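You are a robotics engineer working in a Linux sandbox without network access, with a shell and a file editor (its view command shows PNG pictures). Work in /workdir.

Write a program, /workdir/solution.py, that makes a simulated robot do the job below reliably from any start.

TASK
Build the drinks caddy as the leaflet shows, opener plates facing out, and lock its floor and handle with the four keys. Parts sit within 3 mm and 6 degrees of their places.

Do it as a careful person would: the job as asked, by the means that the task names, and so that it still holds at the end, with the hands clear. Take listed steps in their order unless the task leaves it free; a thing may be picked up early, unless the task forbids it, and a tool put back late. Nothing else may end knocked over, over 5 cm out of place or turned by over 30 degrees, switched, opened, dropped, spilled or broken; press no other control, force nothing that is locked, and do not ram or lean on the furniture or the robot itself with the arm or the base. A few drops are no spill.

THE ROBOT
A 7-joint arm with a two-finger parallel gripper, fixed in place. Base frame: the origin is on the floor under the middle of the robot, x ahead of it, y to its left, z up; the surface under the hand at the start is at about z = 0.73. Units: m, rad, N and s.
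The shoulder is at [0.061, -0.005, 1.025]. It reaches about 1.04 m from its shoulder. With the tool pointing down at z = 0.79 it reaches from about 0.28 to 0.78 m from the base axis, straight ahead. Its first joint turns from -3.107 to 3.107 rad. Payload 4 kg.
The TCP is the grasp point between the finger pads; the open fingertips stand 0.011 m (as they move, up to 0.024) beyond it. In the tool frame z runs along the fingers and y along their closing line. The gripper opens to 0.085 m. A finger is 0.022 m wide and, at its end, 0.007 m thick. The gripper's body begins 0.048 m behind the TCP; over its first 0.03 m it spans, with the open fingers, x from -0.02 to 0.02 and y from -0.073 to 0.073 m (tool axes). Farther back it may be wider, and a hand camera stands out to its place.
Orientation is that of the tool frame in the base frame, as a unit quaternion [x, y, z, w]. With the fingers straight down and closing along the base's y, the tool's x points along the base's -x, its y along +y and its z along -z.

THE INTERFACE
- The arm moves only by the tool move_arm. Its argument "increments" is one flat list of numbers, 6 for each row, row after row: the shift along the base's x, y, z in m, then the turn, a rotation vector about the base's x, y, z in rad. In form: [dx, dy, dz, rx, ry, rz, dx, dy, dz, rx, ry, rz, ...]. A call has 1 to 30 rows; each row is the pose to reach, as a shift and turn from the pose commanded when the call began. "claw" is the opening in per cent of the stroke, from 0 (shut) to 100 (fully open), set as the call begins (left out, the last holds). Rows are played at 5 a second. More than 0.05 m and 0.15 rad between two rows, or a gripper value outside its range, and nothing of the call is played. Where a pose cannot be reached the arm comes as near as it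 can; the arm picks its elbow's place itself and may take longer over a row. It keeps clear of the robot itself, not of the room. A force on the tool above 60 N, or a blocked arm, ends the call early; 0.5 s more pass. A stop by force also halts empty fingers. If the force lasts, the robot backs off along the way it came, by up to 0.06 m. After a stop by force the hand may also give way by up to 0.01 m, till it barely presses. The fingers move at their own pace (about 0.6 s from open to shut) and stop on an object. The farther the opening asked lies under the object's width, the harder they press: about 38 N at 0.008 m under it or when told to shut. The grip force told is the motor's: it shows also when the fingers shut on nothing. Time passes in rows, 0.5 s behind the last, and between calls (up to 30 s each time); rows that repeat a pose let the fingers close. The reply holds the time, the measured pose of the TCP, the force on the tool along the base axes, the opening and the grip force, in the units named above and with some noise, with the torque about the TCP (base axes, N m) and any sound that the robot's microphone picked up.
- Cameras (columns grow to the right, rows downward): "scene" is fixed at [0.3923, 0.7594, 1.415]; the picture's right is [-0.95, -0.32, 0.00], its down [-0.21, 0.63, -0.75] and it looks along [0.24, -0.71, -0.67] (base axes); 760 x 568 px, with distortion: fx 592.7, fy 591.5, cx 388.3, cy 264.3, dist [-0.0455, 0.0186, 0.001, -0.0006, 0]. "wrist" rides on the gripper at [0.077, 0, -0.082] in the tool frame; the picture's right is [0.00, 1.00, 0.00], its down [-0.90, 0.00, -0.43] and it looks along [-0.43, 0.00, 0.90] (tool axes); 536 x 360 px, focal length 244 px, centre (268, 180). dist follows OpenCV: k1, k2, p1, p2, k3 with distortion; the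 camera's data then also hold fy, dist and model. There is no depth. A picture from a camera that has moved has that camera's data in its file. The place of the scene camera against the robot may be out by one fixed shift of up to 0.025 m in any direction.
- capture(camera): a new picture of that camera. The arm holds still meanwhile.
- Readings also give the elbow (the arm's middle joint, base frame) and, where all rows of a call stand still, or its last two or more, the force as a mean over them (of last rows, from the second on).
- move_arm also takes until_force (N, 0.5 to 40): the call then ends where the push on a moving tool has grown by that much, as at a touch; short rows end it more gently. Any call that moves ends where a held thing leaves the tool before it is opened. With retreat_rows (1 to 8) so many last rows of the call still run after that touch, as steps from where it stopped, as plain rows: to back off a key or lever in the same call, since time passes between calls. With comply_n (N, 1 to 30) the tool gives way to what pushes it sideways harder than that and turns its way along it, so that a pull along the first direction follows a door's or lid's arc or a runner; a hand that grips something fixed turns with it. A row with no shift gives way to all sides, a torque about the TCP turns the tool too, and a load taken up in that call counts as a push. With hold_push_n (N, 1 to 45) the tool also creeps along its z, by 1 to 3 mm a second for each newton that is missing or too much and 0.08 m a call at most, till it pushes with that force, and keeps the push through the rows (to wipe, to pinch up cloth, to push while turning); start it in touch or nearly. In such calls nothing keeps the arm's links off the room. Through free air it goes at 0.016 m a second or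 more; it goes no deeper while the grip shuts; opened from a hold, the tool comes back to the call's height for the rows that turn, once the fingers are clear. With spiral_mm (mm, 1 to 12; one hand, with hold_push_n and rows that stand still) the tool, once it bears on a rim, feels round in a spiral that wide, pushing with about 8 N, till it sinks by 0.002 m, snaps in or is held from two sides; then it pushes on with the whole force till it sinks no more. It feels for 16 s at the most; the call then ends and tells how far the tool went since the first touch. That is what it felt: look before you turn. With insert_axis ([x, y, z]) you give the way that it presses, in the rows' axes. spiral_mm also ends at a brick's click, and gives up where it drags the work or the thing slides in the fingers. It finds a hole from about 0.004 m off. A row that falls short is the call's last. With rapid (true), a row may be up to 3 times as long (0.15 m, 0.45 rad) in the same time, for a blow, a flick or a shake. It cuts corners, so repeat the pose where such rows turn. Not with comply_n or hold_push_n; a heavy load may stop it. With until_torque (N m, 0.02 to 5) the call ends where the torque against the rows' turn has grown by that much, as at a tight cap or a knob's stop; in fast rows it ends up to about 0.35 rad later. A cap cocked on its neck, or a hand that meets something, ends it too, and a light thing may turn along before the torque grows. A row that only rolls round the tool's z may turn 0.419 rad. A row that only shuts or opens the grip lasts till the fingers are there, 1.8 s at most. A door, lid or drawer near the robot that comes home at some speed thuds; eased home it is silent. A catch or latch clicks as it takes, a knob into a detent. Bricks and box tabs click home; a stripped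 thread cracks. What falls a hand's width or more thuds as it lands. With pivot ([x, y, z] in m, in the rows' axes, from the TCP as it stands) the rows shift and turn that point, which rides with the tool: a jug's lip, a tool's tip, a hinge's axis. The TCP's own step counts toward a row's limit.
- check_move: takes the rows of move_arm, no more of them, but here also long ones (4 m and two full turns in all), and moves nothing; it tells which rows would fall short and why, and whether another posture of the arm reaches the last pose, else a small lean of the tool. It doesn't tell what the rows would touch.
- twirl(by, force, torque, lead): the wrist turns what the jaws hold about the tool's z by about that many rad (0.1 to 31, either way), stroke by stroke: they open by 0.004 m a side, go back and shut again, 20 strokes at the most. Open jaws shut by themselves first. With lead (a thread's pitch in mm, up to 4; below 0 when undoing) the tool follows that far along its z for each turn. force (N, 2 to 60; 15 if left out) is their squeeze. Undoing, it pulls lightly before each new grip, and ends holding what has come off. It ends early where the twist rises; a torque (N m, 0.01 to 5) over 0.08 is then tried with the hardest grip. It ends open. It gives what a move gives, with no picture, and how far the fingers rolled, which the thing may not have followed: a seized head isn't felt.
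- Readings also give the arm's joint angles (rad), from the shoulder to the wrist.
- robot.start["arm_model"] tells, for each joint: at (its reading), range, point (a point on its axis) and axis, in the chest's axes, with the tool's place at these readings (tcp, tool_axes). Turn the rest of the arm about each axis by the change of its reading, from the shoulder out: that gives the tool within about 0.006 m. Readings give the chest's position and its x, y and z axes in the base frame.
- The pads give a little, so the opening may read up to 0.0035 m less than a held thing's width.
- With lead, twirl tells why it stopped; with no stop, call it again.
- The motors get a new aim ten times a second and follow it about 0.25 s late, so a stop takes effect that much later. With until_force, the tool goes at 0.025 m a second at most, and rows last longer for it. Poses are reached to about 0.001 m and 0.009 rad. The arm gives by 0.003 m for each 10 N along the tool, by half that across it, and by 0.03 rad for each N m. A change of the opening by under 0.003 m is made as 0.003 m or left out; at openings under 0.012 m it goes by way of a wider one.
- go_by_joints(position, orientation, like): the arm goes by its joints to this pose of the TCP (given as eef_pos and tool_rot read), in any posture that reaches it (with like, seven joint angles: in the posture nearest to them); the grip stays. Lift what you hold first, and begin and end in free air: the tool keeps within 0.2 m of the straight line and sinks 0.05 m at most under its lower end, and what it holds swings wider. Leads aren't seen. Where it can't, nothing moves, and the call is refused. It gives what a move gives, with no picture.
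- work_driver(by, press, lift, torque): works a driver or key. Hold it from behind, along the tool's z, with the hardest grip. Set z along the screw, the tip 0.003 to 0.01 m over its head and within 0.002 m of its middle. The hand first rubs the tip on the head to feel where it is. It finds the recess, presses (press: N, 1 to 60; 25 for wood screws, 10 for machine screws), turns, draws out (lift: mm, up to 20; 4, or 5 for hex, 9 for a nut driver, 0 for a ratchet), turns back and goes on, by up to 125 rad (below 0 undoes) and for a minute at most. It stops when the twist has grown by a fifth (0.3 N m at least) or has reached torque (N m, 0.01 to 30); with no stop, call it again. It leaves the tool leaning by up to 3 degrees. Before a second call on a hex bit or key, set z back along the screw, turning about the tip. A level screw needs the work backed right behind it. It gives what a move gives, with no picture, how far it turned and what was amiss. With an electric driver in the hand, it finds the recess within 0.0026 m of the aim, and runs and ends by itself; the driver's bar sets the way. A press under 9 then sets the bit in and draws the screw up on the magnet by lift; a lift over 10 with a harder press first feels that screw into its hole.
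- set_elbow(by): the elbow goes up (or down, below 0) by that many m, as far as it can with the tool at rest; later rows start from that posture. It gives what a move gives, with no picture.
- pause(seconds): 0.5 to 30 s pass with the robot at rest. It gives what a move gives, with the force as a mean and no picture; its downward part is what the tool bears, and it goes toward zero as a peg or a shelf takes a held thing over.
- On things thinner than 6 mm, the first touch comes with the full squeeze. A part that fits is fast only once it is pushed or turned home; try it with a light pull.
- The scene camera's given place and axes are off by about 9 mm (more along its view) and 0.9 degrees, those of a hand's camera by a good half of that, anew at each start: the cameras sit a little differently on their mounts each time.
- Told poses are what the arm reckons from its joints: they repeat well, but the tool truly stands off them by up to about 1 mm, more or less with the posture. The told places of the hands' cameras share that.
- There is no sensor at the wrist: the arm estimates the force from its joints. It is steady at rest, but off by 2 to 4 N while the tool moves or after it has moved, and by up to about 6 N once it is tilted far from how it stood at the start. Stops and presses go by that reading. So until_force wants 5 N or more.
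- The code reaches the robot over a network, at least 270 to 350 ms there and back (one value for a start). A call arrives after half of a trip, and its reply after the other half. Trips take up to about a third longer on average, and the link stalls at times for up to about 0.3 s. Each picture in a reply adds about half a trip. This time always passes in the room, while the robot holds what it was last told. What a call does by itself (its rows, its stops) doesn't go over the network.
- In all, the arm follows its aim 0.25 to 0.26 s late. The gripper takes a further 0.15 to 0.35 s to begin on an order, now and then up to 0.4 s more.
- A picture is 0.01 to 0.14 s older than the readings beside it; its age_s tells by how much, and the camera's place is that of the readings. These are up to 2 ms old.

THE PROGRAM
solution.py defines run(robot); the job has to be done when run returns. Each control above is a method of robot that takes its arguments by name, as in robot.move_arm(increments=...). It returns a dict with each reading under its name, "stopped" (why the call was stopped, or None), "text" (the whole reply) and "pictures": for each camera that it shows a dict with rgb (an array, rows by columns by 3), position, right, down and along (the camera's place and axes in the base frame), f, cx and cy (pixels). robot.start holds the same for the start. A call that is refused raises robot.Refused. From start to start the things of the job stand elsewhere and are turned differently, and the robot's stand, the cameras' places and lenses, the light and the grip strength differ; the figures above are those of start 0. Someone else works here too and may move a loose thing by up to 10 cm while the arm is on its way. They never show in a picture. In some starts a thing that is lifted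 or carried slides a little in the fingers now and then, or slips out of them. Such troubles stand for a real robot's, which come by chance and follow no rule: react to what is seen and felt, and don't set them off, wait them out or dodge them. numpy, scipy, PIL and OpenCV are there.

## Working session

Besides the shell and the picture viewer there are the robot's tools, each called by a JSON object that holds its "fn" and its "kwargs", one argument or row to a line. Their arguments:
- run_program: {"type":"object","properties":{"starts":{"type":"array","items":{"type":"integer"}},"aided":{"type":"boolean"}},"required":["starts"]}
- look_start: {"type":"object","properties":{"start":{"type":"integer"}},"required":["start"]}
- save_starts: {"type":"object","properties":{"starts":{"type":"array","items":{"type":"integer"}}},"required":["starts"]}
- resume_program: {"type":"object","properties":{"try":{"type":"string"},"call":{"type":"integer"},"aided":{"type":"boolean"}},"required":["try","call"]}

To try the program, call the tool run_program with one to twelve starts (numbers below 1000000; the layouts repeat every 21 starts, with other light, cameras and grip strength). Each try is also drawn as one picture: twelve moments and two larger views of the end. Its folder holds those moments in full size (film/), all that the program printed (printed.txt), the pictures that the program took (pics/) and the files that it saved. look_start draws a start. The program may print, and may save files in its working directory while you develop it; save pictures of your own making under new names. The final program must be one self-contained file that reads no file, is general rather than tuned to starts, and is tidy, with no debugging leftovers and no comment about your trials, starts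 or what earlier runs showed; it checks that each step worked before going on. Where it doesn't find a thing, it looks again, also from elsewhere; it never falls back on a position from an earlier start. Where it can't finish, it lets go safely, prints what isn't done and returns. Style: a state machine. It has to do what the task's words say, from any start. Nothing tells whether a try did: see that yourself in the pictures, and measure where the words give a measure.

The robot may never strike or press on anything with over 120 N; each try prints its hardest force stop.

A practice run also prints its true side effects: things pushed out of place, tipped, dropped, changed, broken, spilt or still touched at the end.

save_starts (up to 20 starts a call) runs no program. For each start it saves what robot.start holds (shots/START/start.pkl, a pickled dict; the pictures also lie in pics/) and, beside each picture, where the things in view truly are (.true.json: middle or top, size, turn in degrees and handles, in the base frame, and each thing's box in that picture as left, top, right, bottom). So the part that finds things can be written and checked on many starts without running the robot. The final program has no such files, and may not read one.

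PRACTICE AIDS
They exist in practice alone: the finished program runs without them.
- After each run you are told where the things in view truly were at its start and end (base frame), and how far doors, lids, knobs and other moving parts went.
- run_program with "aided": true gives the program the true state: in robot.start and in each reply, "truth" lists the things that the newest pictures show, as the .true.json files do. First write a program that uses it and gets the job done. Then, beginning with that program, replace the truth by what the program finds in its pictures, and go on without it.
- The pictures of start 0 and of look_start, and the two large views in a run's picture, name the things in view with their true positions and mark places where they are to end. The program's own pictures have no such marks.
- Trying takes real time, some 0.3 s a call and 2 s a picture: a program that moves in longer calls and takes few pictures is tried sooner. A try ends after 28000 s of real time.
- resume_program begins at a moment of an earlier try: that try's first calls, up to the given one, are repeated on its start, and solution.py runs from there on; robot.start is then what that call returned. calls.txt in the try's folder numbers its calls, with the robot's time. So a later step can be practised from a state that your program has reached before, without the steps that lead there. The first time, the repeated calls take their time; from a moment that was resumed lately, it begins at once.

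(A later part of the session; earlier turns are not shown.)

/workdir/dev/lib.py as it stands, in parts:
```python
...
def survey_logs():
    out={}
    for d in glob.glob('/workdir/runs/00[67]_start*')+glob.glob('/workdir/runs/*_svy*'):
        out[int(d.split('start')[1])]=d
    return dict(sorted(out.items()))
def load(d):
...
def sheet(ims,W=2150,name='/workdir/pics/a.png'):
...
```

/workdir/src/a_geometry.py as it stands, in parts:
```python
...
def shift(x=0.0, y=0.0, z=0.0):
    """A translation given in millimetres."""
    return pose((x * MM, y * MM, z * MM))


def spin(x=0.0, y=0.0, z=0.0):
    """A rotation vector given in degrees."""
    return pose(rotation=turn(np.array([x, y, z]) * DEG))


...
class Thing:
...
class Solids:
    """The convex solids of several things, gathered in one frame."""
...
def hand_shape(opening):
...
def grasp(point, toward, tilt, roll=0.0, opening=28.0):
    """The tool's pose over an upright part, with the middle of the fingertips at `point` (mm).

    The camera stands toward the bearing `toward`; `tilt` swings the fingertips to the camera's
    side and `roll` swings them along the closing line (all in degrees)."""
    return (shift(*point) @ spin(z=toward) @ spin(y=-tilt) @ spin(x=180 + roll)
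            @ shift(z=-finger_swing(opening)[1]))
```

View /workdir/start0/pics/000_scene.png

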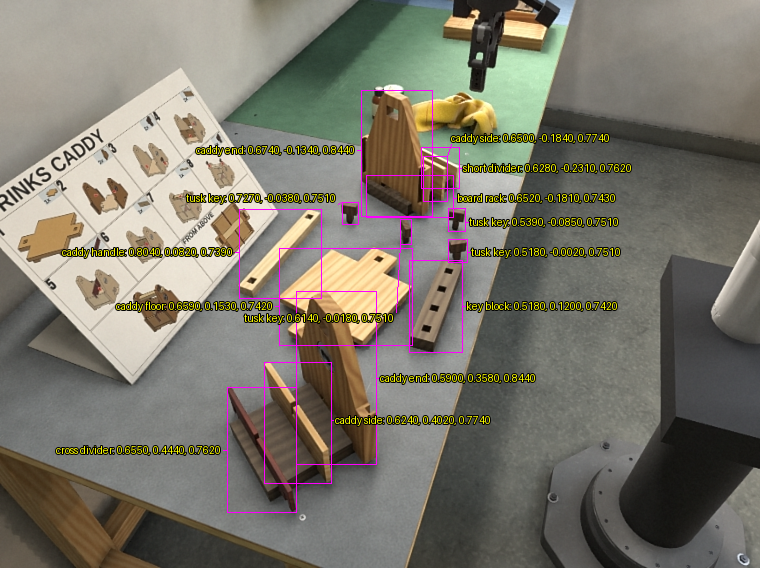

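```bash
cd /workdir; cat tab.py; python tab.py; ls pics; cat shots/0/pics/*scene*.true.json | head -c 2500
```

```text
import json,pickle,sys
for s in range(20):
    d=pickle.load(open(f'shots/{s}/start.pkl','rb'))
    t=json.load(open(f'shots/{s}/pics/000_scene.true.json'))['things']
    o=f"{s} eef{d['eef_pos']} "
    for x in t:
        if x['name'] in('caddy side','cross divider','short divider'): continue
        if 'size' not in x: o+=' '+str(x); continue
        o+=f" {x['name'].replace('caddy ','').replace('tusk ','')}({x['centre'][0]},{x['centre'][1]},{x['yaw']:.0f})"
    print(o)
0 eef[0.5291, -0.1247, 1.0181]  floor(0.659,0.153,-105) end(0.59,0.358,53) end(0.674,-0.134,-115) handle(0.804,0.082,84) key(0.539,-0.085,93) key(0.518,-0.002,122) key(0.727,-0.038,-85) key(0.614,-0.018,36) board rack(0.652,-0.181,-115) key block(0.518,0.12,-90)
1 eef[0.2477, 0.3579, 1.0145]  floor(0.56,0.07,-102) end(0.49,0.378,89) end(0.614,-0.124,-93) handle(0.643,0.368,-80) key(0.44,0.31,69) key(0.374,0.329,132) key(0.424,0.031,42) key(0.349,-0.051,25) end rack(0.491,0.43,-91) key block(0.368,0.12,-90)
2 eef[0.4813, -0.0833, 1.0775]  floor(0.609,0.081,-81) end(0.615,0.319,65) end(0.714,-0.186,-104) handle(0.747,0.075,-89) key(0.624,-0.114,67) key(0.666,0.242,-67) key(0.503,-0.144,119) key(0.528,0.239,-164) key block(0.468,0.07,-90) board rack(0.701,-0.236,-104)
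3 eef[0.4574, 0.2119, 0.9826]  floor(0.572,0.143,-90) end(0.564,0.386,99) end(0.535,-0.097,-97) handle(0.693,0.16,-87) key(0.433,-0.036,148) key(0.4,0.427,9) key(0.42,-0.076,96) key(0.616,-0.029,84) key block(0.418,0.12,-90) end rack(0.555,0.437,-81) leaflet(0.828,0.096,-89) board rack(0.528,-0.149,-97)
4 eef[0.4797, 0.2554, 1.0255]  floor(0.557,0.245,-90) end(0.564,0.441,84) end(0.577,-0.023,-87) handle(0.69,0.212,-81) key(0.431,0.413,130) key(0.564,0.039,-167) key(0.383,0.047,-106) key(0.472,0.07,2) key block(0.418,0.22,-90) end rack(0.57,0.493,-96) leaflet(0.874,0.269,-79) board rack(0.58,-0.075,-87)
5 eef[0.4746, 0.2655, 1.0666]  floor(0.613,0.22,-90) end(0.602,0.458,126) end(0.537,0.022,-95) handle(0.731,0.208,89) key(0.761,0.374,-41) key(0.581,0.363,11) key(0.505,0.169,149) key(0.618,-0.132,-92) key block(0.468,0.22,-90) end rack(0.571,0.5,-54) board rack(0.533,-0.03,-95)
6 eef[0.504, -0.2033, 0.9999]  floor(0.546,0.154,-96) end(0.478,0.45,86) end(0.567,-0.015,-84) handle(0.689,0.235,-96) key(0.558,0.371,142) key(0.426,0.359,-131) key(0.398,0.089,-99) key(0.695,0.065,-94) board rack(0.573,-0.067,-84) {'name': 'polishing cloth', 'centre': [0.53, -0.38, 0.751], 'corners': [[0.44, -0.338, 0.731], [0.49, -0.45, 0.732], [0.641, -0.412, 0.731], [0.653, -0.293, 0.731]], 'top_z': 0.792, 'own_corners': [[0.442, -0.346, 0.739], [0.489, -0.389, 0.732], [0.492, -0.433, 0.755], [0.653, -0.293, 0.731]], 'lies_open': 0.28, 'box': [485, 144, 573, 203]} oil bottle(0.708,-0.33,-90) board wax tin(0.708,-0.43,-90)
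7 eef[0.2698, 0.393, 1.0072]  floor(0.574,0.125,-93) end(0.557,0.363,74) end(0.605,-0.123,-70) handle(0.72,0.152,-91) key(0.395,-0.023,131) key(0.388,0.302,83) key(0.581,0.273,98) key(0.466,-0.052,-169) end rack(0.571,0.413,-106) key block(0.418,0.12,-90)
8 eef[0.3713, 0.2208, 0.9854]  floor(0.613,0.174,-92) end(0.614,0.347,79) end(0.521,-0.083,-96) handle(0.739,0.166,-90) key(0.521,0.448,-109) key(0.515,0.025,35) key(0.578,0.0,107) key(0.689,-0.002,-102) key block(0.468,0.17,-90) end rack(0.624,0.398,-101)
9 eef[0.4467, -0.1092, 1.0567]  floor(0.546,0.097,-89) end(0.628,0.344,101) end(0.518,-0.081,-75) handle(0.692,0.131,-81) key(0.56,0.24,-46) key(0.659,-0.048,23) key(0.458,0.4,61) key(0.388,-0.021,-103) board rack(0.531,-0.131,-75) key block(0.418,0.12,-90)
10 eef[0.4798, -0.2038, 1.0618]  floor(0.662,0.138,-84) end(0.639,0.317,109) end(0.737,-0.095,-114) handle(0.809,0.219,96) key(0.825,-0.001,-144) key(0.59,-0.017,24) key(0.57,-0.111,-32) key(0.489,-0.007,-89) board rack(0.715,-0.143,-114) {'name': 'polishing cloth', 'centre': [0.63, -0.48, 0.751], 'corners': [[0.54, -0.438, 0.731], [0.59, -0.55, 0.732], [0.741, -0.512, 0.731], [0.753, -0.393, 0.731]], 'top_z': 0.792, 'own_corners': [[0.543, -0.446, 0.739], [0.589, -0.489, 0.732], [0.592, -0.533, 0.755], [0.753, -0.393, 0.731]], 'lies_open': 0.28, 'box': [415, 63, 517, 121]}
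11 eef[0.4455, -0.1129, 1.0804]  floor(0.627,0.208,-88) end(0.491,0.447,57) end(0.567,-0.022,-123) handle(0.76,0.22,-86) key(0.51,0.319,-21) key(0.429,0.076,-164) key(0.74,0.044,-115) key(0.705,0.36,-139) board rack(0.539,-0.066,-123) {'name': 'polishing cloth', 'centre': [0.58, -0.38, 0.751], 'corners': [[0.49, -0.338, 0.731], [0.54, -0.45, 0.732], [0.691, -0.412, 0.731], [0.703, -0.293, 0.731]], 'top_z': 0.792, 'own_corners': [[0.492, -0.346, 0.739], [0.539, -0.389, 0.732], [0.542, -0.433, 0.755], [0.703, -0.293, 0.731]], 'lies_open': 0.28, 'box': [448, 70, 559, 131]}
12 eef[0.4863, -0.0605, 1.0087]  floor(0.613,0.12,-90) end(0.62,0.322,95) end(0.573,-0.065,-126) handle(0.747,0.114,-91) key(0.442,0.253,-37) key(0.602,0.262,138) key(0.506,0.03,12) key(0.507,0.293,166) board rack(0.543,-0.107,-126) key block(0.468,0.12,-90)
13 eef[0.4597, 0.0279, 1.0442]  floor(0.574,0.062,-95) end(0.587,0.237,97) end(0.661,-0.186,-103) handle(0.703,0.032,-87) key(0.455,-0.136,150) key(0.547,-0.114,33) key(0.386,0.195,-123) key(0.425,0.262,34) key block(0.418,0.07,-90) end rack(0.58,0.289,-83) board rack(0.649,-0.237,-103)
14 eef[0.4865, 0.2408, 1.0543]  floor(0.545,0.233,85) end(0.571,0.424,105) end(0.549,-0.092,-94) handle(0.675,0.085,-93) key(0.423,0.503,-101) key(0.361,0.16,21) key(0.42,-0.126,-112) key(0.405,0.455,-73) key block(0.418,0.17,-90) end rack(0.557,0.474,-75) leaflet(0.863,0.211,-84)
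15 eef[0.2234, 0.4123, 1.0442]  floor(0.56,0.316,-89) end(0.513,0.513,110) end(0.557,0.039,-112) handle(0.691,0.248,-86) key(0.428,0.105,58) key(0.579,0.131,-110) key(0.538,0.172,-162) key(0.399,0.384,-63) key block(0.418,0.27,-90) end rack(0.495,0.562,-70)
16 eef[0.4869, -0.2416, 0.993]  floor(0.52,0.049,-91) end(0.592,0.328,85) end(0.576,-0.167,-111) handle(0.637,0.151,87) key(0.413,0.238,57) key(0.452,-0.14,-149) key(0.397,-0.222,28) key(0.413,-0.096,-128) board rack(0.557,-0.216,-111) oil bottle(0.658,-0.48,-90) {'name': 'polishing cloth', 'centre': [0.48, -0.53, 0.751], 'corners': [[0.39, -0.488, 0.731], [0.44, -0.6, 0.732], [0.591, -0.562, 0.731], [0.603, -0.443, 0.731]], 'top_z': 0.792, 'own_corners': [[0.392, -0.496, 0.739], [0.439, -0.539, 0.732], [0.442, -0.583, 0.755], [0.603, -0.443, 0.731]], 'lies_open': 0.28, 'box': [430, 104, 534, 151]} leaflet(0.793,-0.023,-96)
17 eef[0.4767, -0.2605, 1.0318]  floor(0.675,0.098,-86) end(0.647,0.326,89) end(0.588,-0.107,-79) handle(0.825,0.166,-91) key(0.523,0.279,-172) key(0.682,-0.05,-90) key(0.624,0.258,10) key(0.483,0.182,18) board rack(0.598,-0.158,-79) {'name': 'polishing cloth', 'centre': [0.63, -0.48, 0.751], 'corners': [[0.54, -0.438, 0.731], [0.59, -0.55, 0.732], [0.741, -0.512, 0.731], [0.753, -0.393, 0.731]], 'top_z': 0.792, 'own_corners': [[0.543, -0.446, 0.739], [0.589, -0.489, 0.732], [0.592, -0.533, 0.755], [0.753, -0.393, 0.731]], 'lies_open': 0.28, 'box': [475, 195, 562, 236]}
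18 eef[0.4537, -0.0751, 1.0793]  floor(0.513,0.27,-90) end(0.421,0.506,66) end(0.59,0.073,-102) handle(0.677,0.397,-96) key(0.358,0.424,10) key(0.409,0.265,-10) key(0.608,0.426,-156) key(0.372,-0.014,70) board rack(0.579,0.022,-102) {'name': 'polishing cloth', 'centre': [0.48, -0.33, 0.751], 'corners': [[0.39, -0.288, 0.731], [0.44, -0.4, 0.732], [0.591, -0.362, 0.731], [0.603, -0.243, 0.731]], 'top_z': 0.792, 'own_corners': [[0.392, -0.296, 0.739], [0.439, -0.339, 0.732], [0.442, -0.383, 0.755], [0.603, -0.243, 0.731]], 'lies_open': 0.28, 'box': [484, 147, 597, 192]} oil bottle(0.658,-0.28,-90)
19 eef[0.5405, -0.0569, 0.9997]  floor(0.522,0.128,-91) end(0.45,0.31,77) end(0.601,-0.133,-85) handle(0.648,0.037,92) key(0.572,0.276,129) key(0.476,-0.152,13) key(0.56,-0.067,-13) key(0.482,-0.056,53) board rack(0.606,-0.185,-85) key block(0.368,0.12,-90) leaflet(0.802,0.208,-84)
a.png
m0.png
m12.png
m18.png
m6.png
{"time_s": 0.0, "things": [{"name": "caddy floor", "centre": [0.659, 0.153, 0.742], "size": [0.224, 0.16, 0.024], "yaw": -105.0, "tilt": 0, "foot_top_z": [0.73, 0.754], "box": [279, 248, 412, 345]}, {"name": "caddy end", "centre": [0.59, 0.358, 0.844], "size": [0.018, 0.16, 0.212], "yaw": 53.0, "tilt": 0, "foot_top_z": [0.738, 0.95], "box": [296, 291, 376, 464]}, {"name": "caddy side", "centre": [0.624, 0.402, 0.774], "size": [0.008, 0.15, 0.072], "yaw": -127.0, "tilt": 0, "foot_top_z": [0.738, 0.81], "box": [264, 362, 331, 483]}, {"name": "cross divider", "centre": [0.655, 0.444, 0.762], "size": [0.006, 0.168, 0.048], "yaw": -127.0, "tilt": 0, "foot_top_z": [0.738, 0.786], "box": [227, 387, 296, 512]}, {"name": "caddy end", "centre": [0.674, -0.134, 0.844], "size": [0.018, 0.16, 0.212], "yaw": -115.0, "tilt": 0, "foot_top_z": [0.738, 0.95], "box": [361, 90, 432, 216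]}, {"name": "caddy side", "centre": [0.65, -0.184, 0.774], "size": [0.008, 0.15, 0.072], "yaw": -115.0, "tilt": 0, "foot_top_z": [0.738, 0.81], "box": [423, 156, 447, 201]}, {"name": "short divider", "centre": [0.628, -0.231, 0.762], "size": [0.006, 0.134, 0.048], "yaw": -115.0, "tilt": 0, "foot_top_z": [0.738, 0.786], "box": [421, 147, 459, 188]}, {"name": "caddy handle", "centre": [0.804, 0.082, 0.739], "size": [0.224, 0.026, 0.018], "yaw": 84.0, "tilt": 0, "foot_top_z": [0.73, 0.748], "box": [239, 209, 321, 298]}, {"name": "tusk key", "centre": [0.539, -0.085, 0.751], "size": [0.011, 0.028, 0.042], "yaw": 93.0, "tilt": 0, "foot_top_z": [0.73, 0.772], "box": [448, 208, 465, 231]}, {"name": "tusk key", "centre": [0.518, -0.002, 0.751], "size": [0.011, 0.028, 0.042], "yaw": 122.0, "tilt": 0, "foot_top_z": [0.73, 0.772], "box": [448, 239, 467, 262]}, {"name": "tusk key", "centre": [0.727, -0.038, 0.751], "size": [0.011, 0.028, 0.042], "yaw": -85.0, "tilt": 0, "foot_top_z": [0.73, 0.772], "box": [342, 202, 358, 224]}, {"name": "tusk key", "centre": [0.614, -0.018, 0.751], "size": [0.011, 0.028, 0.042], "yaw": 36.0, "tilt": 0, "foot_top_z": [0.73, 0.772], "box": [400, 219, 411, 244]}, {"name": "board rack", "centre": [0.652, -0.181, 0.743], "size": [0.147, 0.11, 0.026], "yaw": -115.0, "tilt": 0, "foot_top_z": [0.73, 0.756], "box": [366, 175, 453, 217]}, {"name": "key block", "centre": [0.518, 0.12, 0.742], "size": [0.176, 0.036, 0.024], "yaw": -90.0, "tilt": 0, "foot_top_z": [0.73, 0.754], "box": [409, 260, 462, 352]}]}
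```

```bash
cd /workdir/dev; cat > v1.py <<'E'
from lib import *
import sys
s=int(sys.argv[1])
V,T=load(survey_logs()[s])
sheet([np.clip(v.rgb,0,255).astype(np.uint8) for v in V[:9]],W=1620)
E
python v1.py 5
```

```text
(no output)
```

View /workdir/pics/a.png

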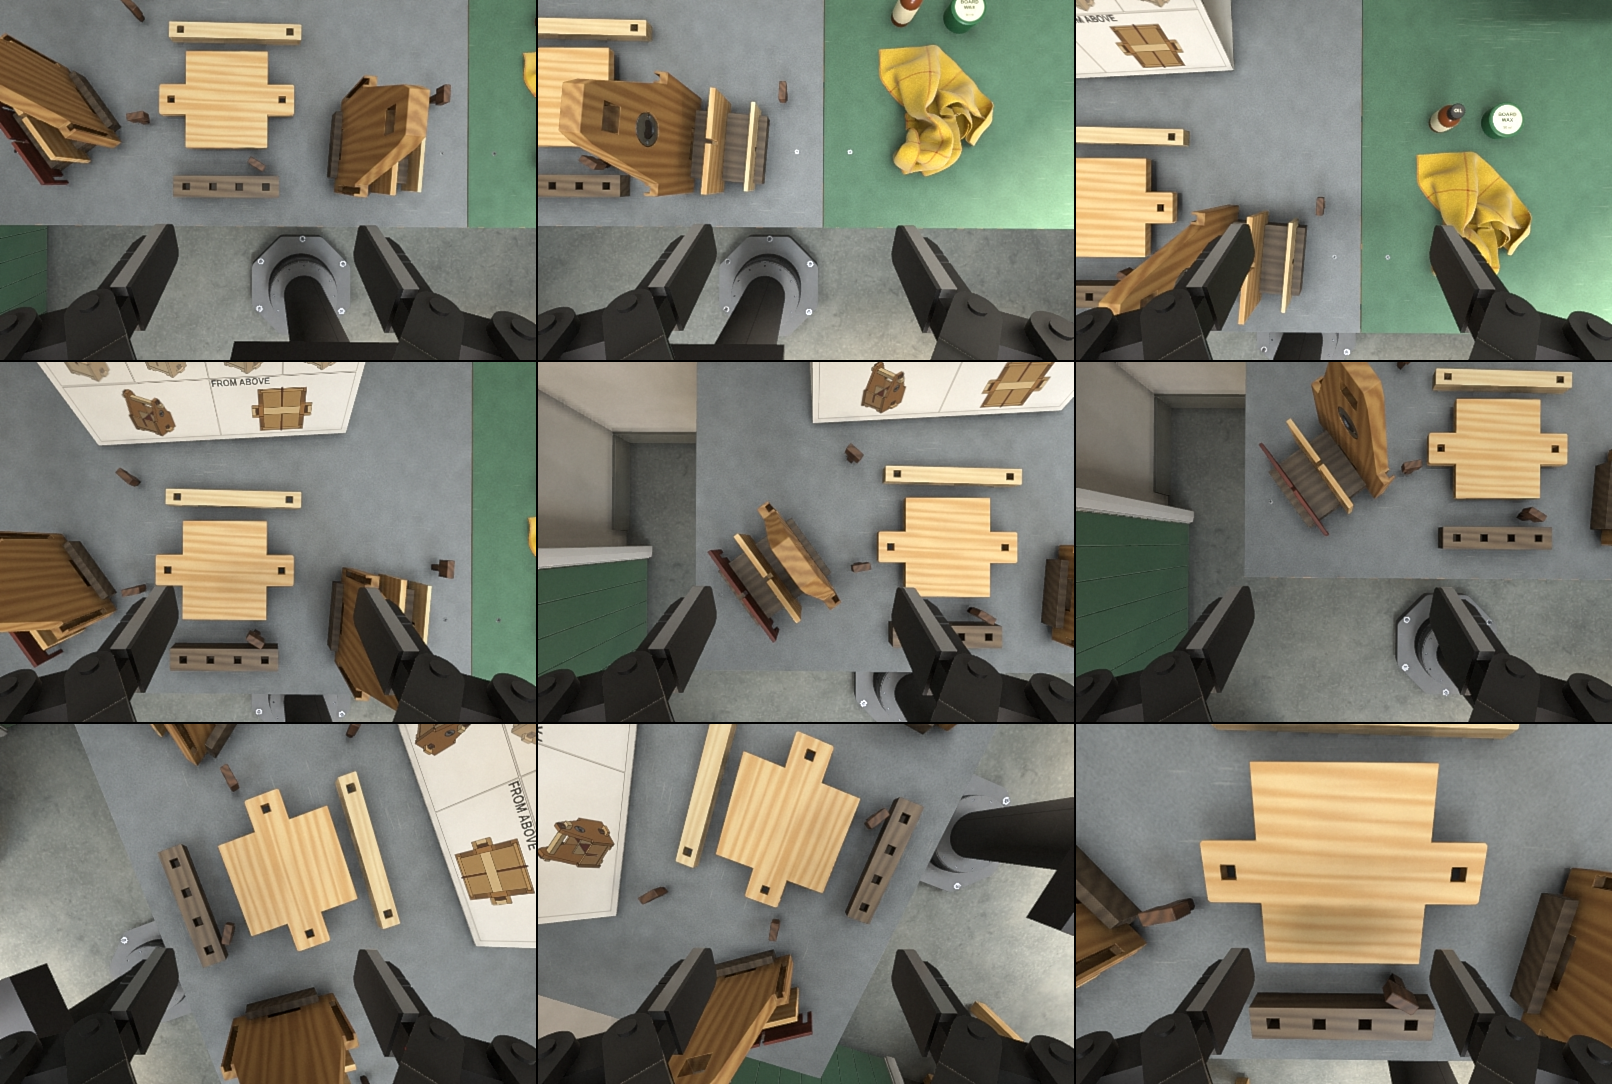

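{"fn": "run_program", "kwargs": {
  "starts": [3,11,13,16,17,19],
  "aided": true
}}

```text
start 3: the program ran to its end; ended at 43 s after 21 calls; force stops 0; side effects: none; picture: runs/008_start3/film.png
truly, at the start (base frame, m): caddy floor middle [0.572, 0.143, 0.742], turned -90.0 degrees; caddy end middle [0.564, 0.386, 0.844], turned 99.0 degrees; caddy side middle [0.554, 0.441, 0.774], turned -81.0 degrees; cross divider middle [0.546, 0.492, 0.762], turned -81.0 degrees; caddy end middle [0.535, -0.097, 0.844], turned -97.0 degrees; caddy side middle [0.528, -0.153, 0.774], turned -97.0 degrees; short divider middle [0.521, -0.204, 0.762], turned -97.0 degrees; caddy handle middle [0.693, 0.16, 0.739], turned -87.0 degrees; tusk key middle [0.433, -0.036, 0.751], turned 148.0 degrees; tusk key middle [0.4, 0.427, 0.751], turned 9.0 degrees; tusk key middle [0.42, -0.076, 0.751], turned 96.0 degrees; tusk key middle [0.616, -0.029, 0.751], turned 84.0 degrees; key block middle [0.418, 0.12, 0.742], turned -90.0 degrees; end rack middle [0.555, 0.437, 0.743], turned -81.0 degrees; caddy leaflet middle [0.828, 0.096, 0.863], turned -89.0 degrees; board rack middle [0.528, -0.149, 0.743], turned -97.0 degrees
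truly, at the end (base frame, m): caddy floor middle [0.572, 0.143, 0.742], turned -90.0 degrees; caddy end middle [0.564, 0.386, 0.844], turned 99.0 degrees; caddy side middle [0.554, 0.441, 0.774], turned -81.0 degrees; cross divider middle [0.546, 0.492, 0.762], turned -81.0 degrees; caddy end middle [0.535, -0.097, 0.844], turned -97.0 degrees; caddy side middle [0.528, -0.153, 0.774], turned -97.0 degrees; short divider middle [0.521, -0.204, 0.762], turned -97.0 degrees; caddy handle middle [0.693, 0.16, 0.739], turned -87.0 degrees; tusk key middle [0.433, -0.036, 0.751], turned 148.0 degrees; tusk key middle [0.4, 0.427, 0.751], turned 9.0 degrees; tusk key middle [0.42, -0.076, 0.751], turned 96.0 degrees; tusk key middle [0.616, -0.029, 0.751], turned 84.0 degrees; key block middle [0.418, 0.12, 0.742], turned -90.0 degrees; caddy leaflet middle [0.828, 0.096, 0.863], turned -89.0 degrees; board rack middle [0.528, -0.149, 0.743], turned -97.0 degrees; end rack middle [0.555, 0.437, 0.743], turned -81.0 degrees

start 11: the program ran to its end; ended at 39 s after 21 calls; force stops 0; side effects: none; picture: runs/008_start11/film.png
truly, at the start (base frame, m): caddy floor middle [0.627, 0.208, 0.742], turned -88.0 degrees; caddy end middle [0.491, 0.447, 0.844], turned 57.0 degrees; caddy side middle [0.521, 0.494, 0.774], turned -123.0 degrees; cross divider middle [0.549, 0.538, 0.762], turned -123.0 degrees; caddy end middle [0.567, -0.022, 0.844], turned -123.0 degrees; caddy side middle [0.537, -0.069, 0.774], turned -123.0 degrees; short divider middle [0.509, -0.113, 0.762], turned -123.0 degrees; caddy handle middle [0.76, 0.22, 0.739], turned -86.0 degrees; tusk key middle [0.51, 0.319, 0.751], turned -21.0 degrees; tusk key middle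 [0.429, 0.076, 0.751], turned -164.0 degrees; tusk key middle [0.74, 0.044, 0.751], turned -115.0 degrees; tusk key middle [0.705, 0.36, 0.751], turned -139.0 degrees; board rack middle [0.539, -0.066, 0.743], turned -123.0 degrees; polishing cloth middle [0.58, -0.38, 0.751], its own corners [[0.492, -0.346, 0.739], [0.539, -0.389, 0.732], [0.542, -0.433, 0.755], [0.703, -0.293, 0.731]], 28% lying open
truly, at the end (base frame, m): caddy floor middle [0.627, 0.208, 0.742], turned -88.0 degrees; caddy end middle [0.491, 0.447, 0.844], turned 57.0 degrees; caddy side middle [0.521, 0.494, 0.774], turned -123.0 degrees; cross divider middle [0.549, 0.538, 0.762], turned -123.0 degrees; caddy end middle [0.567, -0.022, 0.844], turned -123.0 degrees; caddy side middle [0.537, -0.069, 0.774], turned -123.0 degrees; short divider middle [0.509, -0.113, 0.762], turned -123.0 degrees; caddy handle middle [0.76, 0.22, 0.739], turned -86.0 degrees; tusk key middle [0.51, 0.319, 0.751], turned -21.0 degrees; tusk key middle [0.429, 0.076, 0.751], turned -164.0 degrees; tusk key middle [0.74, 0.044, 0.751], turned -115.0 degrees; tusk key middle [0.705, 0.36, 0.751], turned -139.0 degrees; key block middle [0.468, 0.22, 0.742], turned -90.0 degrees; board rack middle [0.539, -0.066, 0.743], turned -123.0 degrees; end rack middle [0.519, 0.491, 0.743], turned -123.0 degrees; caddy leaflet middle [0.921, 0.299, 0.863], turned -83.0 degrees

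start 13: the program ran to its end; ended at 42 s after 21 calls; force stops 0; side effects: none; picture: runs/008_start13/film.png
truly, at the start (base frame, m): caddy floor middle [0.574, 0.062, 0.742], turned -95.0 degrees; caddy end middle [0.587, 0.237, 0.844], turned 97.0 degrees; caddy side middle [0.579, 0.293, 0.774], turned -83.0 degrees; cross divider middle [0.573, 0.344, 0.762], turned -83.0 degrees; caddy end middle [0.661, -0.186, 0.844], turned -103.0 degrees; caddy side middle [0.648, -0.24, 0.774], turned -103.0 degrees; short divider middle [0.637, -0.291, 0.762], turned -103.0 degrees; caddy handle middle [0.703, 0.032, 0.739], turned -87.0 degrees; tusk key middle [0.455, -0.136, 0.751], turned 150.0 degrees; tusk key middle [0.547, -0.114, 0.751], turned 33.0 degrees; tusk key middle [0.386, 0.195, 0.751], turned -123.0 degrees; tusk key middle [0.425, 0.262, 0.751], turned 34.0 degrees; key block middle [0.418, 0.07, 0.742], turned -90.0 degrees; end rack middle [0.58, 0.289, 0.743], turned -83.0 degrees; board rack middle [0.649, -0.237, 0.743], turned -103.0 degrees
truly, at the end (base frame, m): caddy floor middle [0.574, 0.062, 0.742], turned -95.0 degrees; caddy end middle [0.587, 0.237, 0.844], turned 97.0 degrees; caddy side middle [0.579, 0.293, 0.774], turned -83.0 degrees; cross divider middle [0.573, 0.344, 0.762], turned -83.0 degrees; caddy end middle [0.661, -0.186, 0.844], turned -103.0 degrees; caddy side middle [0.648, -0.24, 0.774], turned -103.0 degrees; short divider middle [0.637, -0.291, 0.762], turned -103.0 degrees; caddy handle middle [0.703, 0.032, 0.739], turned -87.0 degrees; tusk key middle [0.455, -0.136, 0.751], turned 150.0 degrees; tusk key middle [0.547, -0.114, 0.751], turned 33.0 degrees; tusk key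 middle [0.386, 0.195, 0.751], turned -123.0 degrees; tusk key middle [0.425, 0.262, 0.751], turned 34.0 degrees; key block middle [0.418, 0.07, 0.742], turned -90.0 degrees; end rack middle [0.58, 0.289, 0.743], turned -83.0 degrees; caddy leaflet middle [0.879, 0.066, 0.863], turned -85.0 degrees; board rack middle [0.649, -0.237, 0.743], turned -103.0 degrees

start 16: the program ran to its end; ended at 39 s after 21 calls; force stops 0; side effects: none; picture: runs/008_start16/film.png
truly, at the start (base frame, m): caddy floor middle [0.52, 0.049, 0.742], turned -91.0 degrees; caddy end middle [0.592, 0.328, 0.844], turned 85.0 degrees; caddy side middle [0.596, 0.384, 0.774], turned -95.0 degrees; cross divider middle [0.601, 0.436, 0.762], turned -95.0 degrees; caddy end middle [0.576, -0.167, 0.844], turned -111.0 degrees; caddy side middle [0.556, -0.22, 0.774], turned -111.0 degrees; short divider middle [0.537, -0.268, 0.762], turned -111.0 degrees; caddy handle middle [0.637, 0.151, 0.739], turned 87.0 degrees; tusk key middle [0.413, 0.238, 0.751], turned 57.0 degrees; tusk key middle [0.452, -0.14, 0.751], turned -149.0 degrees; tusk key middle [0.397, -0.222, 0.751], turned 28.0 degrees; tusk key middle [0.413, -0.096, 0.751], turned -128.0 degrees; board rack middle [0.557, -0.216, 0.743], turned -111.0 degrees; oil bottle middle [0.658, -0.48, 0.767], turned -90.0 degrees; polishing cloth middle [0.48, -0.53, 0.751], its own corners [[0.392, -0.496, 0.739], [0.439, -0.539, 0.732], [0.442, -0.583, 0.755], [0.603, -0.443, 0.731]], 28% lying open; caddy leaflet middle [0.793, -0.023, 0.863], turned -96.0 degrees
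truly, at the end (base frame, m): caddy floor middle [0.52, 0.049, 0.742], turned -91.0 degrees; caddy end middle [0.592, 0.328, 0.844], turned 85.0 degrees; caddy side middle [0.596, 0.384, 0.774], turned -95.0 degrees; cross divider middle [0.601, 0.436, 0.762], turned -95.0 degrees; caddy end middle [0.576, -0.167, 0.844], turned -111.0 degrees; caddy side middle [0.556, -0.22, 0.774], turned -111.0 degrees; short divider middle [0.537, -0.268, 0.762], turned -111.0 degrees; caddy handle middle [0.637, 0.151, 0.739], turned 87.0 degrees; tusk key middle [0.413, 0.238, 0.751], turned 57.0 degrees; tusk key middle [0.452, -0.14, 0.751], turned -149.0 degrees; tusk key middle [0.397, -0.222, 0.751], turned 28.0 degrees; tusk key middle [0.413, -0.096, 0.751], turned -128.0 degrees; key block middle [0.368, 0.07, 0.742], turned -90.0 degrees; caddy leaflet middle [0.793, -0.023, 0.863], turned -96.0 degrees; board rack middle [0.557, -0.216, 0.743], turned -111.0 degrees

start 17: the program ran to its end; ended at 40 s after 21 calls; force stops 0; side effects: none; picture: runs/008_start17/film.png
truly, at the start (base frame, m): caddy floor middle [0.675, 0.098, 0.742], turned -86.0 degrees; caddy end middle [0.647, 0.326, 0.844], turned 89.0 degrees; caddy side middle [0.648, 0.382, 0.774], turned -91.0 degrees; cross divider middle [0.65, 0.434, 0.762], turned -91.0 degrees; caddy end middle [0.588, -0.107, 0.844], turned -79.0 degrees; caddy side middle [0.599, -0.162, 0.774], turned -79.0 degrees; short divider middle [0.608, -0.213, 0.762], turned -79.0 degrees; caddy handle middle [0.825, 0.166, 0.739], turned -91.0 degrees; tusk key middle [0.523, 0.279, 0.751], turned -172.0 degrees; tusk key middle [0.682, -0.05, 0.751], turned -90.0 degrees; tusk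 key middle [0.624, 0.258, 0.751], turned 10.0 degrees; tusk key middle [0.483, 0.182, 0.751], turned 18.0 degrees; board rack middle [0.598, -0.158, 0.743], turned -79.0 degrees; polishing cloth middle [0.63, -0.48, 0.751], its own corners [[0.543, -0.446, 0.739], [0.589, -0.489, 0.732], [0.592, -0.533, 0.755], [0.753, -0.393, 0.731]], 28% lying open
truly, at the end (base frame, m): caddy floor middle [0.675, 0.098, 0.742], turned -86.0 degrees; caddy end middle [0.647, 0.326, 0.844], turned 89.0 degrees; caddy side middle [0.648, 0.382, 0.774], turned -91.0 degrees; cross divider middle [0.65, 0.434, 0.762], turned -91.0 degrees; caddy end middle [0.588, -0.107, 0.844], turned -79.0 degrees; caddy side middle [0.599, -0.162, 0.774], turned -79.0 degrees; short divider middle [0.608, -0.213, 0.762], turned -79.0 degrees; caddy handle middle [0.825, 0.166, 0.739], turned -91.0 degrees; tusk key middle [0.523, 0.279, 0.751], turned -172.0 degrees; tusk key middle [0.682, -0.05, 0.751], turned -90.0 degrees; tusk key middle [0.624, 0.258, 0.751], turned 10.0 degrees; tusk key middle [0.483, 0.182, 0.751], turned 18.0 degrees; key block middle [0.518, 0.12, 0.742], turned -90.0 degrees; board rack middle [0.598, -0.158, 0.743], turned -79.0 degrees; end rack middle [0.648, 0.378, 0.743], turned -91.0 degrees; caddy leaflet middle [0.966, 0.038, 0.863], turned -89.0 degrees

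start 19: the program ran to its end; ended at 41 s after 21 calls; force stops 0; side effects: none; picture: runs/008_start19/film.png
truly, at the start (base frame, m): caddy floor middle [0.522, 0.128, 0.742], turned -91.0 degrees; caddy end middle [0.45, 0.31, 0.844], turned 77.0 degrees; caddy side middle [0.463, 0.364, 0.774], turned -103.0 degrees; cross divider middle [0.475, 0.415, 0.762], turned -103.0 degrees; caddy end middle [0.601, -0.133, 0.844], turned -85.0 degrees; caddy side middle [0.606, -0.189, 0.774], turned -85.0 degrees; short divider middle [0.611, -0.24, 0.762], turned -85.0 degrees; caddy handle middle [0.648, 0.037, 0.739], turned 92.0 degrees; tusk key middle [0.572, 0.276, 0.751], turned 129.0 degrees; tusk key middle [0.476, -0.152, 0.751], turned 13.0 degrees; tusk key middle [0.56, -0.067, 0.751], turned -13.0 degrees; tusk key middle [0.482, -0.056, 0.751], turned 53.0 degrees; board rack middle [0.606, -0.185, 0.743], turned -85.0 degrees; key block middle [0.368, 0.12, 0.742], turned -90.0 degrees; caddy leaflet middle [0.802, 0.208, 0.863], turned -84.0 degrees
truly, at the end (base frame, m): caddy floor middle [0.522, 0.128, 0.742], turned -91.0 degrees; caddy end middle [0.45, 0.31, 0.844], turned 77.0 degrees; caddy side middle [0.463, 0.364, 0.774], turned -103.0 degrees; cross divider middle [0.475, 0.415, 0.762], turned -103.0 degrees; caddy end middle [0.601, -0.133, 0.844], turned -85.0 degrees; caddy side middle [0.606, -0.189, 0.774], turned -85.0 degrees; short divider middle [0.611, -0.24, 0.762], turned -85.0 degrees; caddy handle middle [0.648, 0.037, 0.739], turned 92.0 degrees; tusk key middle [0.572, 0.276, 0.751], turned 129.0 degrees; tusk key middle [0.476, -0.152, 0.751], turned 13.0 degrees; tusk key middle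 [0.56, -0.067, 0.751], turned -13.0 degrees; tusk key middle [0.482, -0.056, 0.751], turned 53.0 degrees; key block middle [0.368, 0.12, 0.742], turned -90.0 degrees; end rack middle [0.462, 0.36, 0.743], turned -103.0 degrees; caddy leaflet middle [0.802, 0.208, 0.863], turned -84.0 degrees; board rack middle [0.606, -0.185, 0.743], turned -85.0 degrees
```

```bash
cd /workdir; sed -i 's/00\[67\]_start/00[678]_start/' dev/lib.py; python - <<'E'
import pickle,numpy as np
for s in range(20):
    d=pickle.load(open(f'shots/{s}/start.pkl','rb'))
    m=d['arm_model']
    if s==0: print(d.keys()); print(m)
    print(s,d['chest position'],d['chest axes'][0],d['pictures']['wrist']['f'],d['pictures']['wrist']['rgb'].shape,d['joint angles'],d['elbow'])
E
```

```text
dict_keys(['stopped', 'text', 'time_s', 'eef_pos', 'tool_rot', 'contact_force', 'ft_torque', 'gripper_width', 'gripper_force', 'joint angles', 'elbow', 'chest position', 'chest axes', 'pictures', 'arm_model'])
{'at': [0.20351, 0.50772, 0.7662, 1.39626, -0.35081, 1.37602, -2.57558], 'range': [[-3.05433, 3.05433], [-2.19911, 2.19911], [-3.05433, 3.05433], [0.03491, 2.53073], [-3.05433, 3.05433], [-2.04204, 2.04204], [-3.05433, 3.05433]], 'point': [[0.06, 0.0, -0.1284], [0.0611, -0.0053, 0.0], [0.1625, 0.0092, 0.1838], [0.2656, 0.0351, 0.3655], [0.441, -0.0693, 0.3231], [0.5288, -0.1249, 0.3026], [0.5289, -0.1248, 0.1352]], 'axis': [[0.0, 0.0, 1.0], [-0.2021, 0.9794, 0.0], [-0.4761, -0.0983, -0.8739], [0.4478, 0.8282, -0.3371], [-0.828, 0.5263, 0.1932], [0.5364, 0.8439, 0.0], [-0.0003, 0.0001, 1.0]], 'slides': [False, False, False, False, False, False, False], 'tcp': [0.529, -0.1248, -0.0069], 'tool_axes': [[-1.0, 0.0003, -0.0003], [0.0003, 1.0, -0.0001], [0.0003, -0.0001, -1.0]]}
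0 [-0.0, -0.0, 1.0247] [1.0, 0.0, 0.0] 244.1 (360, 536, 3) [0.204, 0.508, 0.766, 1.396, -0.351, 1.375, -2.576] [0.2662, 0.035, 1.39]
1 [-0.0, 0.0001, 1.025] [1.0, 0.0004, 0.0] 244.1 (360, 536, 3) [1.084, 0.26, 0.0, 1.658, 0.0, 1.222, 2.058] [0.1149, 0.0929, 1.4311]
2 [0.0001, 0.0001, 1.0249] [1.0, 0.0004, 0.0] 244.1 (360, 536, 3) [0.227, 0.304, 0.595, 1.436, -0.171, 1.452, -2.775] [0.188, 0.023, 1.425]
3 [0.0, 0.0001, 1.025] [1.0, 0.0, 0.0] 244.1 (360, 536, 3) [0.098, 0.457, -0.583, 1.562, 0.264, 1.201, 2.414] [0.242, 0.0109, 1.4039]
4 [0.0002, 0.0, 1.0248] [1.0, 0.0004, 0.0] 244.1 (360, 536, 3) [0.269, 0.496, -0.456, 1.323, 0.215, 1.37, 2.423] [0.2519, 0.047, 1.3961]
5 [0.0, -0.0001, 1.0249] [1.0, 0.0004, 0.0] 244.1 (360, 536, 3) [0.38, 0.461, -0.318, 1.216, 0.14, 1.484, 2.464] [0.2342, 0.064, 1.4021]
6 [0.0003, -0.0002, 1.0248] [1.0, 0.0004, 0.0] 244.1 (360, 536, 3) [-0.035, 0.504, 0.642, 1.424, -0.305, 1.311, -2.449] [0.266, -0.014, 1.3908]
7 [-0.0001, 0.0, 1.0247] [1.0, 0.0004, 0.0] 244.1 (360, 536, 3) [1.061, 0.36, -0.023, 1.541, 0.009, 1.241, 2.058] [0.1372, 0.1271, 1.4189]
8 [0.0001, -0.0001, 1.0249] [1.0, 0.0004, 0.0] 244.1 (360, 536, 3) [0.288, 0.269, -0.412, 1.777, 0.119, 1.121, 2.403] [0.1668, 0.025, 1.431]
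9 [0.0001, 0.0001, 1.0249] [1.0, 0.0004, 0.0] 244.1 (360, 536, 3) [0.077, 0.234, 0.457, 1.576, -0.105, 1.356, -2.751] [0.16, 0.002, 1.434]
10 [0.0001, 0.0001, 1.0248] [1.0, 0.0004, 0.0] 244.1 (360, 536, 3) [0.009, 0.426, 0.731, 1.356, -0.281, 1.464, -2.433] [0.2381, -0.0051, 1.4061]
11 [-0.0, 0.0002, 1.0248] [1.0, 0.0004, 0.0] 244.1 (360, 536, 3) [-0.042, 0.218, 0.318, 1.508, -0.068, 1.428, -2.78] [0.152, -0.0091, 1.4349]
12 [-0.0001, 0.0001, 1.0249] [1.0, 0.0004, 0.0] 244.1 (360, 536, 3) [0.707, 0.654, 1.463, 1.618, -0.654, 1.464, -2.335] [0.2659, 0.1609, 1.3551]
13 [-0.0001, 0.0, 1.0248] [1.0, 0.0004, 0.0] 244.1 (360, 536, 3) [-0.689, 0.426, -1.107, 1.574, 0.384, 1.381, 2.688] [0.1851, -0.1139, 1.41]
14 [-0.0001, 0.0001, 1.0249] [1.0, 0.0004, 0.0] 244.1 (360, 536, 3) [0.264, 0.475, -0.419, 1.255, 0.188, 1.452, 2.48] [0.2451, 0.044, 1.4]
15 [-0.0001, 0.0001, 1.0249] [1.0, 0.0, 0.0] 244.1 (360, 536, 3) [1.187, 0.33, -0.005, 1.463, 0.002, 1.346, 1.948] [0.116, 0.1248, 1.4228]
16 [-0.0, -0.0001, 1.0248] [1.0, 0.0, 0.0] 244.1 (360, 536, 3) [-0.199, 0.496, 0.511, 1.428, -0.246, 1.281, -2.414] [0.2578, -0.046, 1.393]
17 [0.0001, -0.0001, 1.0249] [1.0, 0.0004, 0.0] 244.1 (360, 536, 3) [-0.218, 0.48, 0.565, 1.335, -0.255, 1.398, -2.365] [0.251, -0.0491, 1.3969]
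18 [0.0001, 0.0001, 1.0248] [1.0, 0.0004, 0.0] 244.1 (360, 536, 3) [0.101, 0.216, 0.375, 1.515, -0.08, 1.426, -2.862] [0.1529, 0.0039, 1.435]
19 [-0.0001, 0.0, 1.0248] [1.0, 0.0004, 0.0] 244.1 (360, 536, 3) [0.302, 0.501, 0.681, 1.44, -0.319, 1.311, -2.742] [0.258, 0.0551, 1.392]
```

```bash
cd /workdir/dev; cat > t_gap.py <<'E'
from lib import *
cad=[Thing('floor',np.eye(4)),Thing('end',shift(77)),Thing('end',spin(z=180)@shift(77)),Thing('side',shift(0,72,24)@spin(z=90)),Thing('side',shift(0,-72,24)@spin(z=90)),Thing('cross divider',shift(0,0,48))]
S=Solids(cad)
H=Solids([Thing('hand',np.eye(4),hand_shape(14))])
t0=time.time();n=0
for tip in (80,84,88,96):
  print('tip',tip)
  for t in (-30,-20,0,10,15,20,25,30,35):
    print(t,np.array([S.gap(H,grasp((g,0,tip),0,t,0,6))/MM for g in (-50,-30,-18,18,30,40,46,50,54)]).round(0)); n+=9
print((time.time()-t0)/n)
E
python t_gap.py; grep -h -i -m3 "stop" ../runs/00[45]*/printed.txt | cut -c1-700
```

```text
tip 80
-30 [-15. -20. -30. -28. -21. -13. -12. -10.  -9.]
-20 [ -8.  -9.  -9. -21. -23. -19. -17. -16. -15.]
0 [-12.  -6.  -9. -14.  -5. -11. -12. -12. -12.]
10 [-16. -16. -13. -10. -11.  -9.  -5.  -2.  -3.]
15 [-16. -19. -20.  -8.  -7.  -7.  -6.  -6.  -5.]
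20 [-16. -23. -21.  -9.  -4.  -3.  -3.  -3.  -3.]
25 [-14. -23. -28. -17.  -9.  -5.  -1.  -1.  -1.]
30 [-10. -21. -28. -30. -20. -11.  -8.  -4.   0.]
35 [ -9. -11. -19. -34. -34. -26. -21. -18. -15.]
tip 84
-30 [-15. -18. -28. -24. -18. -14. -12.  -9.  -9.]
-20 [ -8.  -9.  -9. -19. -19. -16. -14. -12. -13.]
0 [ -8.  -6. -10. -12.  -2.  -8.  -8.  -8.  -8.]
10 [-12. -12. -12.  -7.  -7.  -5.  -2.   1.  -3.]
15 [-13. -18. -16.  -4.  -3.  -3.  -2.  -2.  -1.]
20 [-12. -19. -19.  -9.  -4.   1.   1.   1.   1.]
25 [-13. -19. -24. -15.  -9.  -5.   1.   3.   3.]
30 [ -9. -18. -24. -28. -18.  -9.  -8.  -4.   0.]
35 [ -9. -11. -21. -34. -32. -24. -19. -16. -12.]
tip 88
-30 [-16. -16. -26. -21. -15. -13. -13. -11.  -9.]
-20 [ -8.  -9.  -9. -17. -15. -13. -10. -11. -14.]
0 [ -4.  -6. -11. -10.  -1.  -4.  -4.  -4.  -6.]
10 [-13.  -9. -10.  -4.  -3.  -1.   1.   1.   1.]
15 [-12. -14. -12.  -4.   1.   1.   2.   2.   3.]
20 [-11. -15. -17.  -9.  -3.   5.   5.   5.   4.]
25 [-13. -16. -21. -13.  -9.  -5.   1.   5.   4.]
30 [-11. -15. -21. -26. -16.  -9.  -8.  -4.   0.]
35 [ -9. -13. -20. -30. -30. -22. -17. -13. -10.]
tip 96
-30 [ -9. -12. -22. -14. -13. -14. -13. -12.  -9.]
-20 [ -8.  -9.  -9. -12. -12. -13. -12. -12. -13.]
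0 [-3. -6. -8. -3.  3.  4.  2. -2. -6.]
10 [-12.  -5.  -8.   2.   5.   7.   8.   5.   1.]
15 [-12. -10.  -8.  -2.   8.   9.   9.   7.   3.]
20 [-12. -12. -12.  -9.  -3.   6.  11.   7.   4.]
25 [-13. -13. -13. -10.  -9.  -5.   1.   5.   3.]
30 [-12. -13. -14. -22. -12.  -9.  -8.  -4.   0.]
35 [ -9. -12. -14. -24. -25. -17. -12.  -9.  -8.]
0.0003011359108818902
STOP [0.5436839  0.50662326 1.        ] time_s: 53.7
STOP [0.5436839  0.50662326 0.83499507] time_s: 56.1
STOP [0.54863605 0.47486663 0.89280776] time_s: 57.6
```

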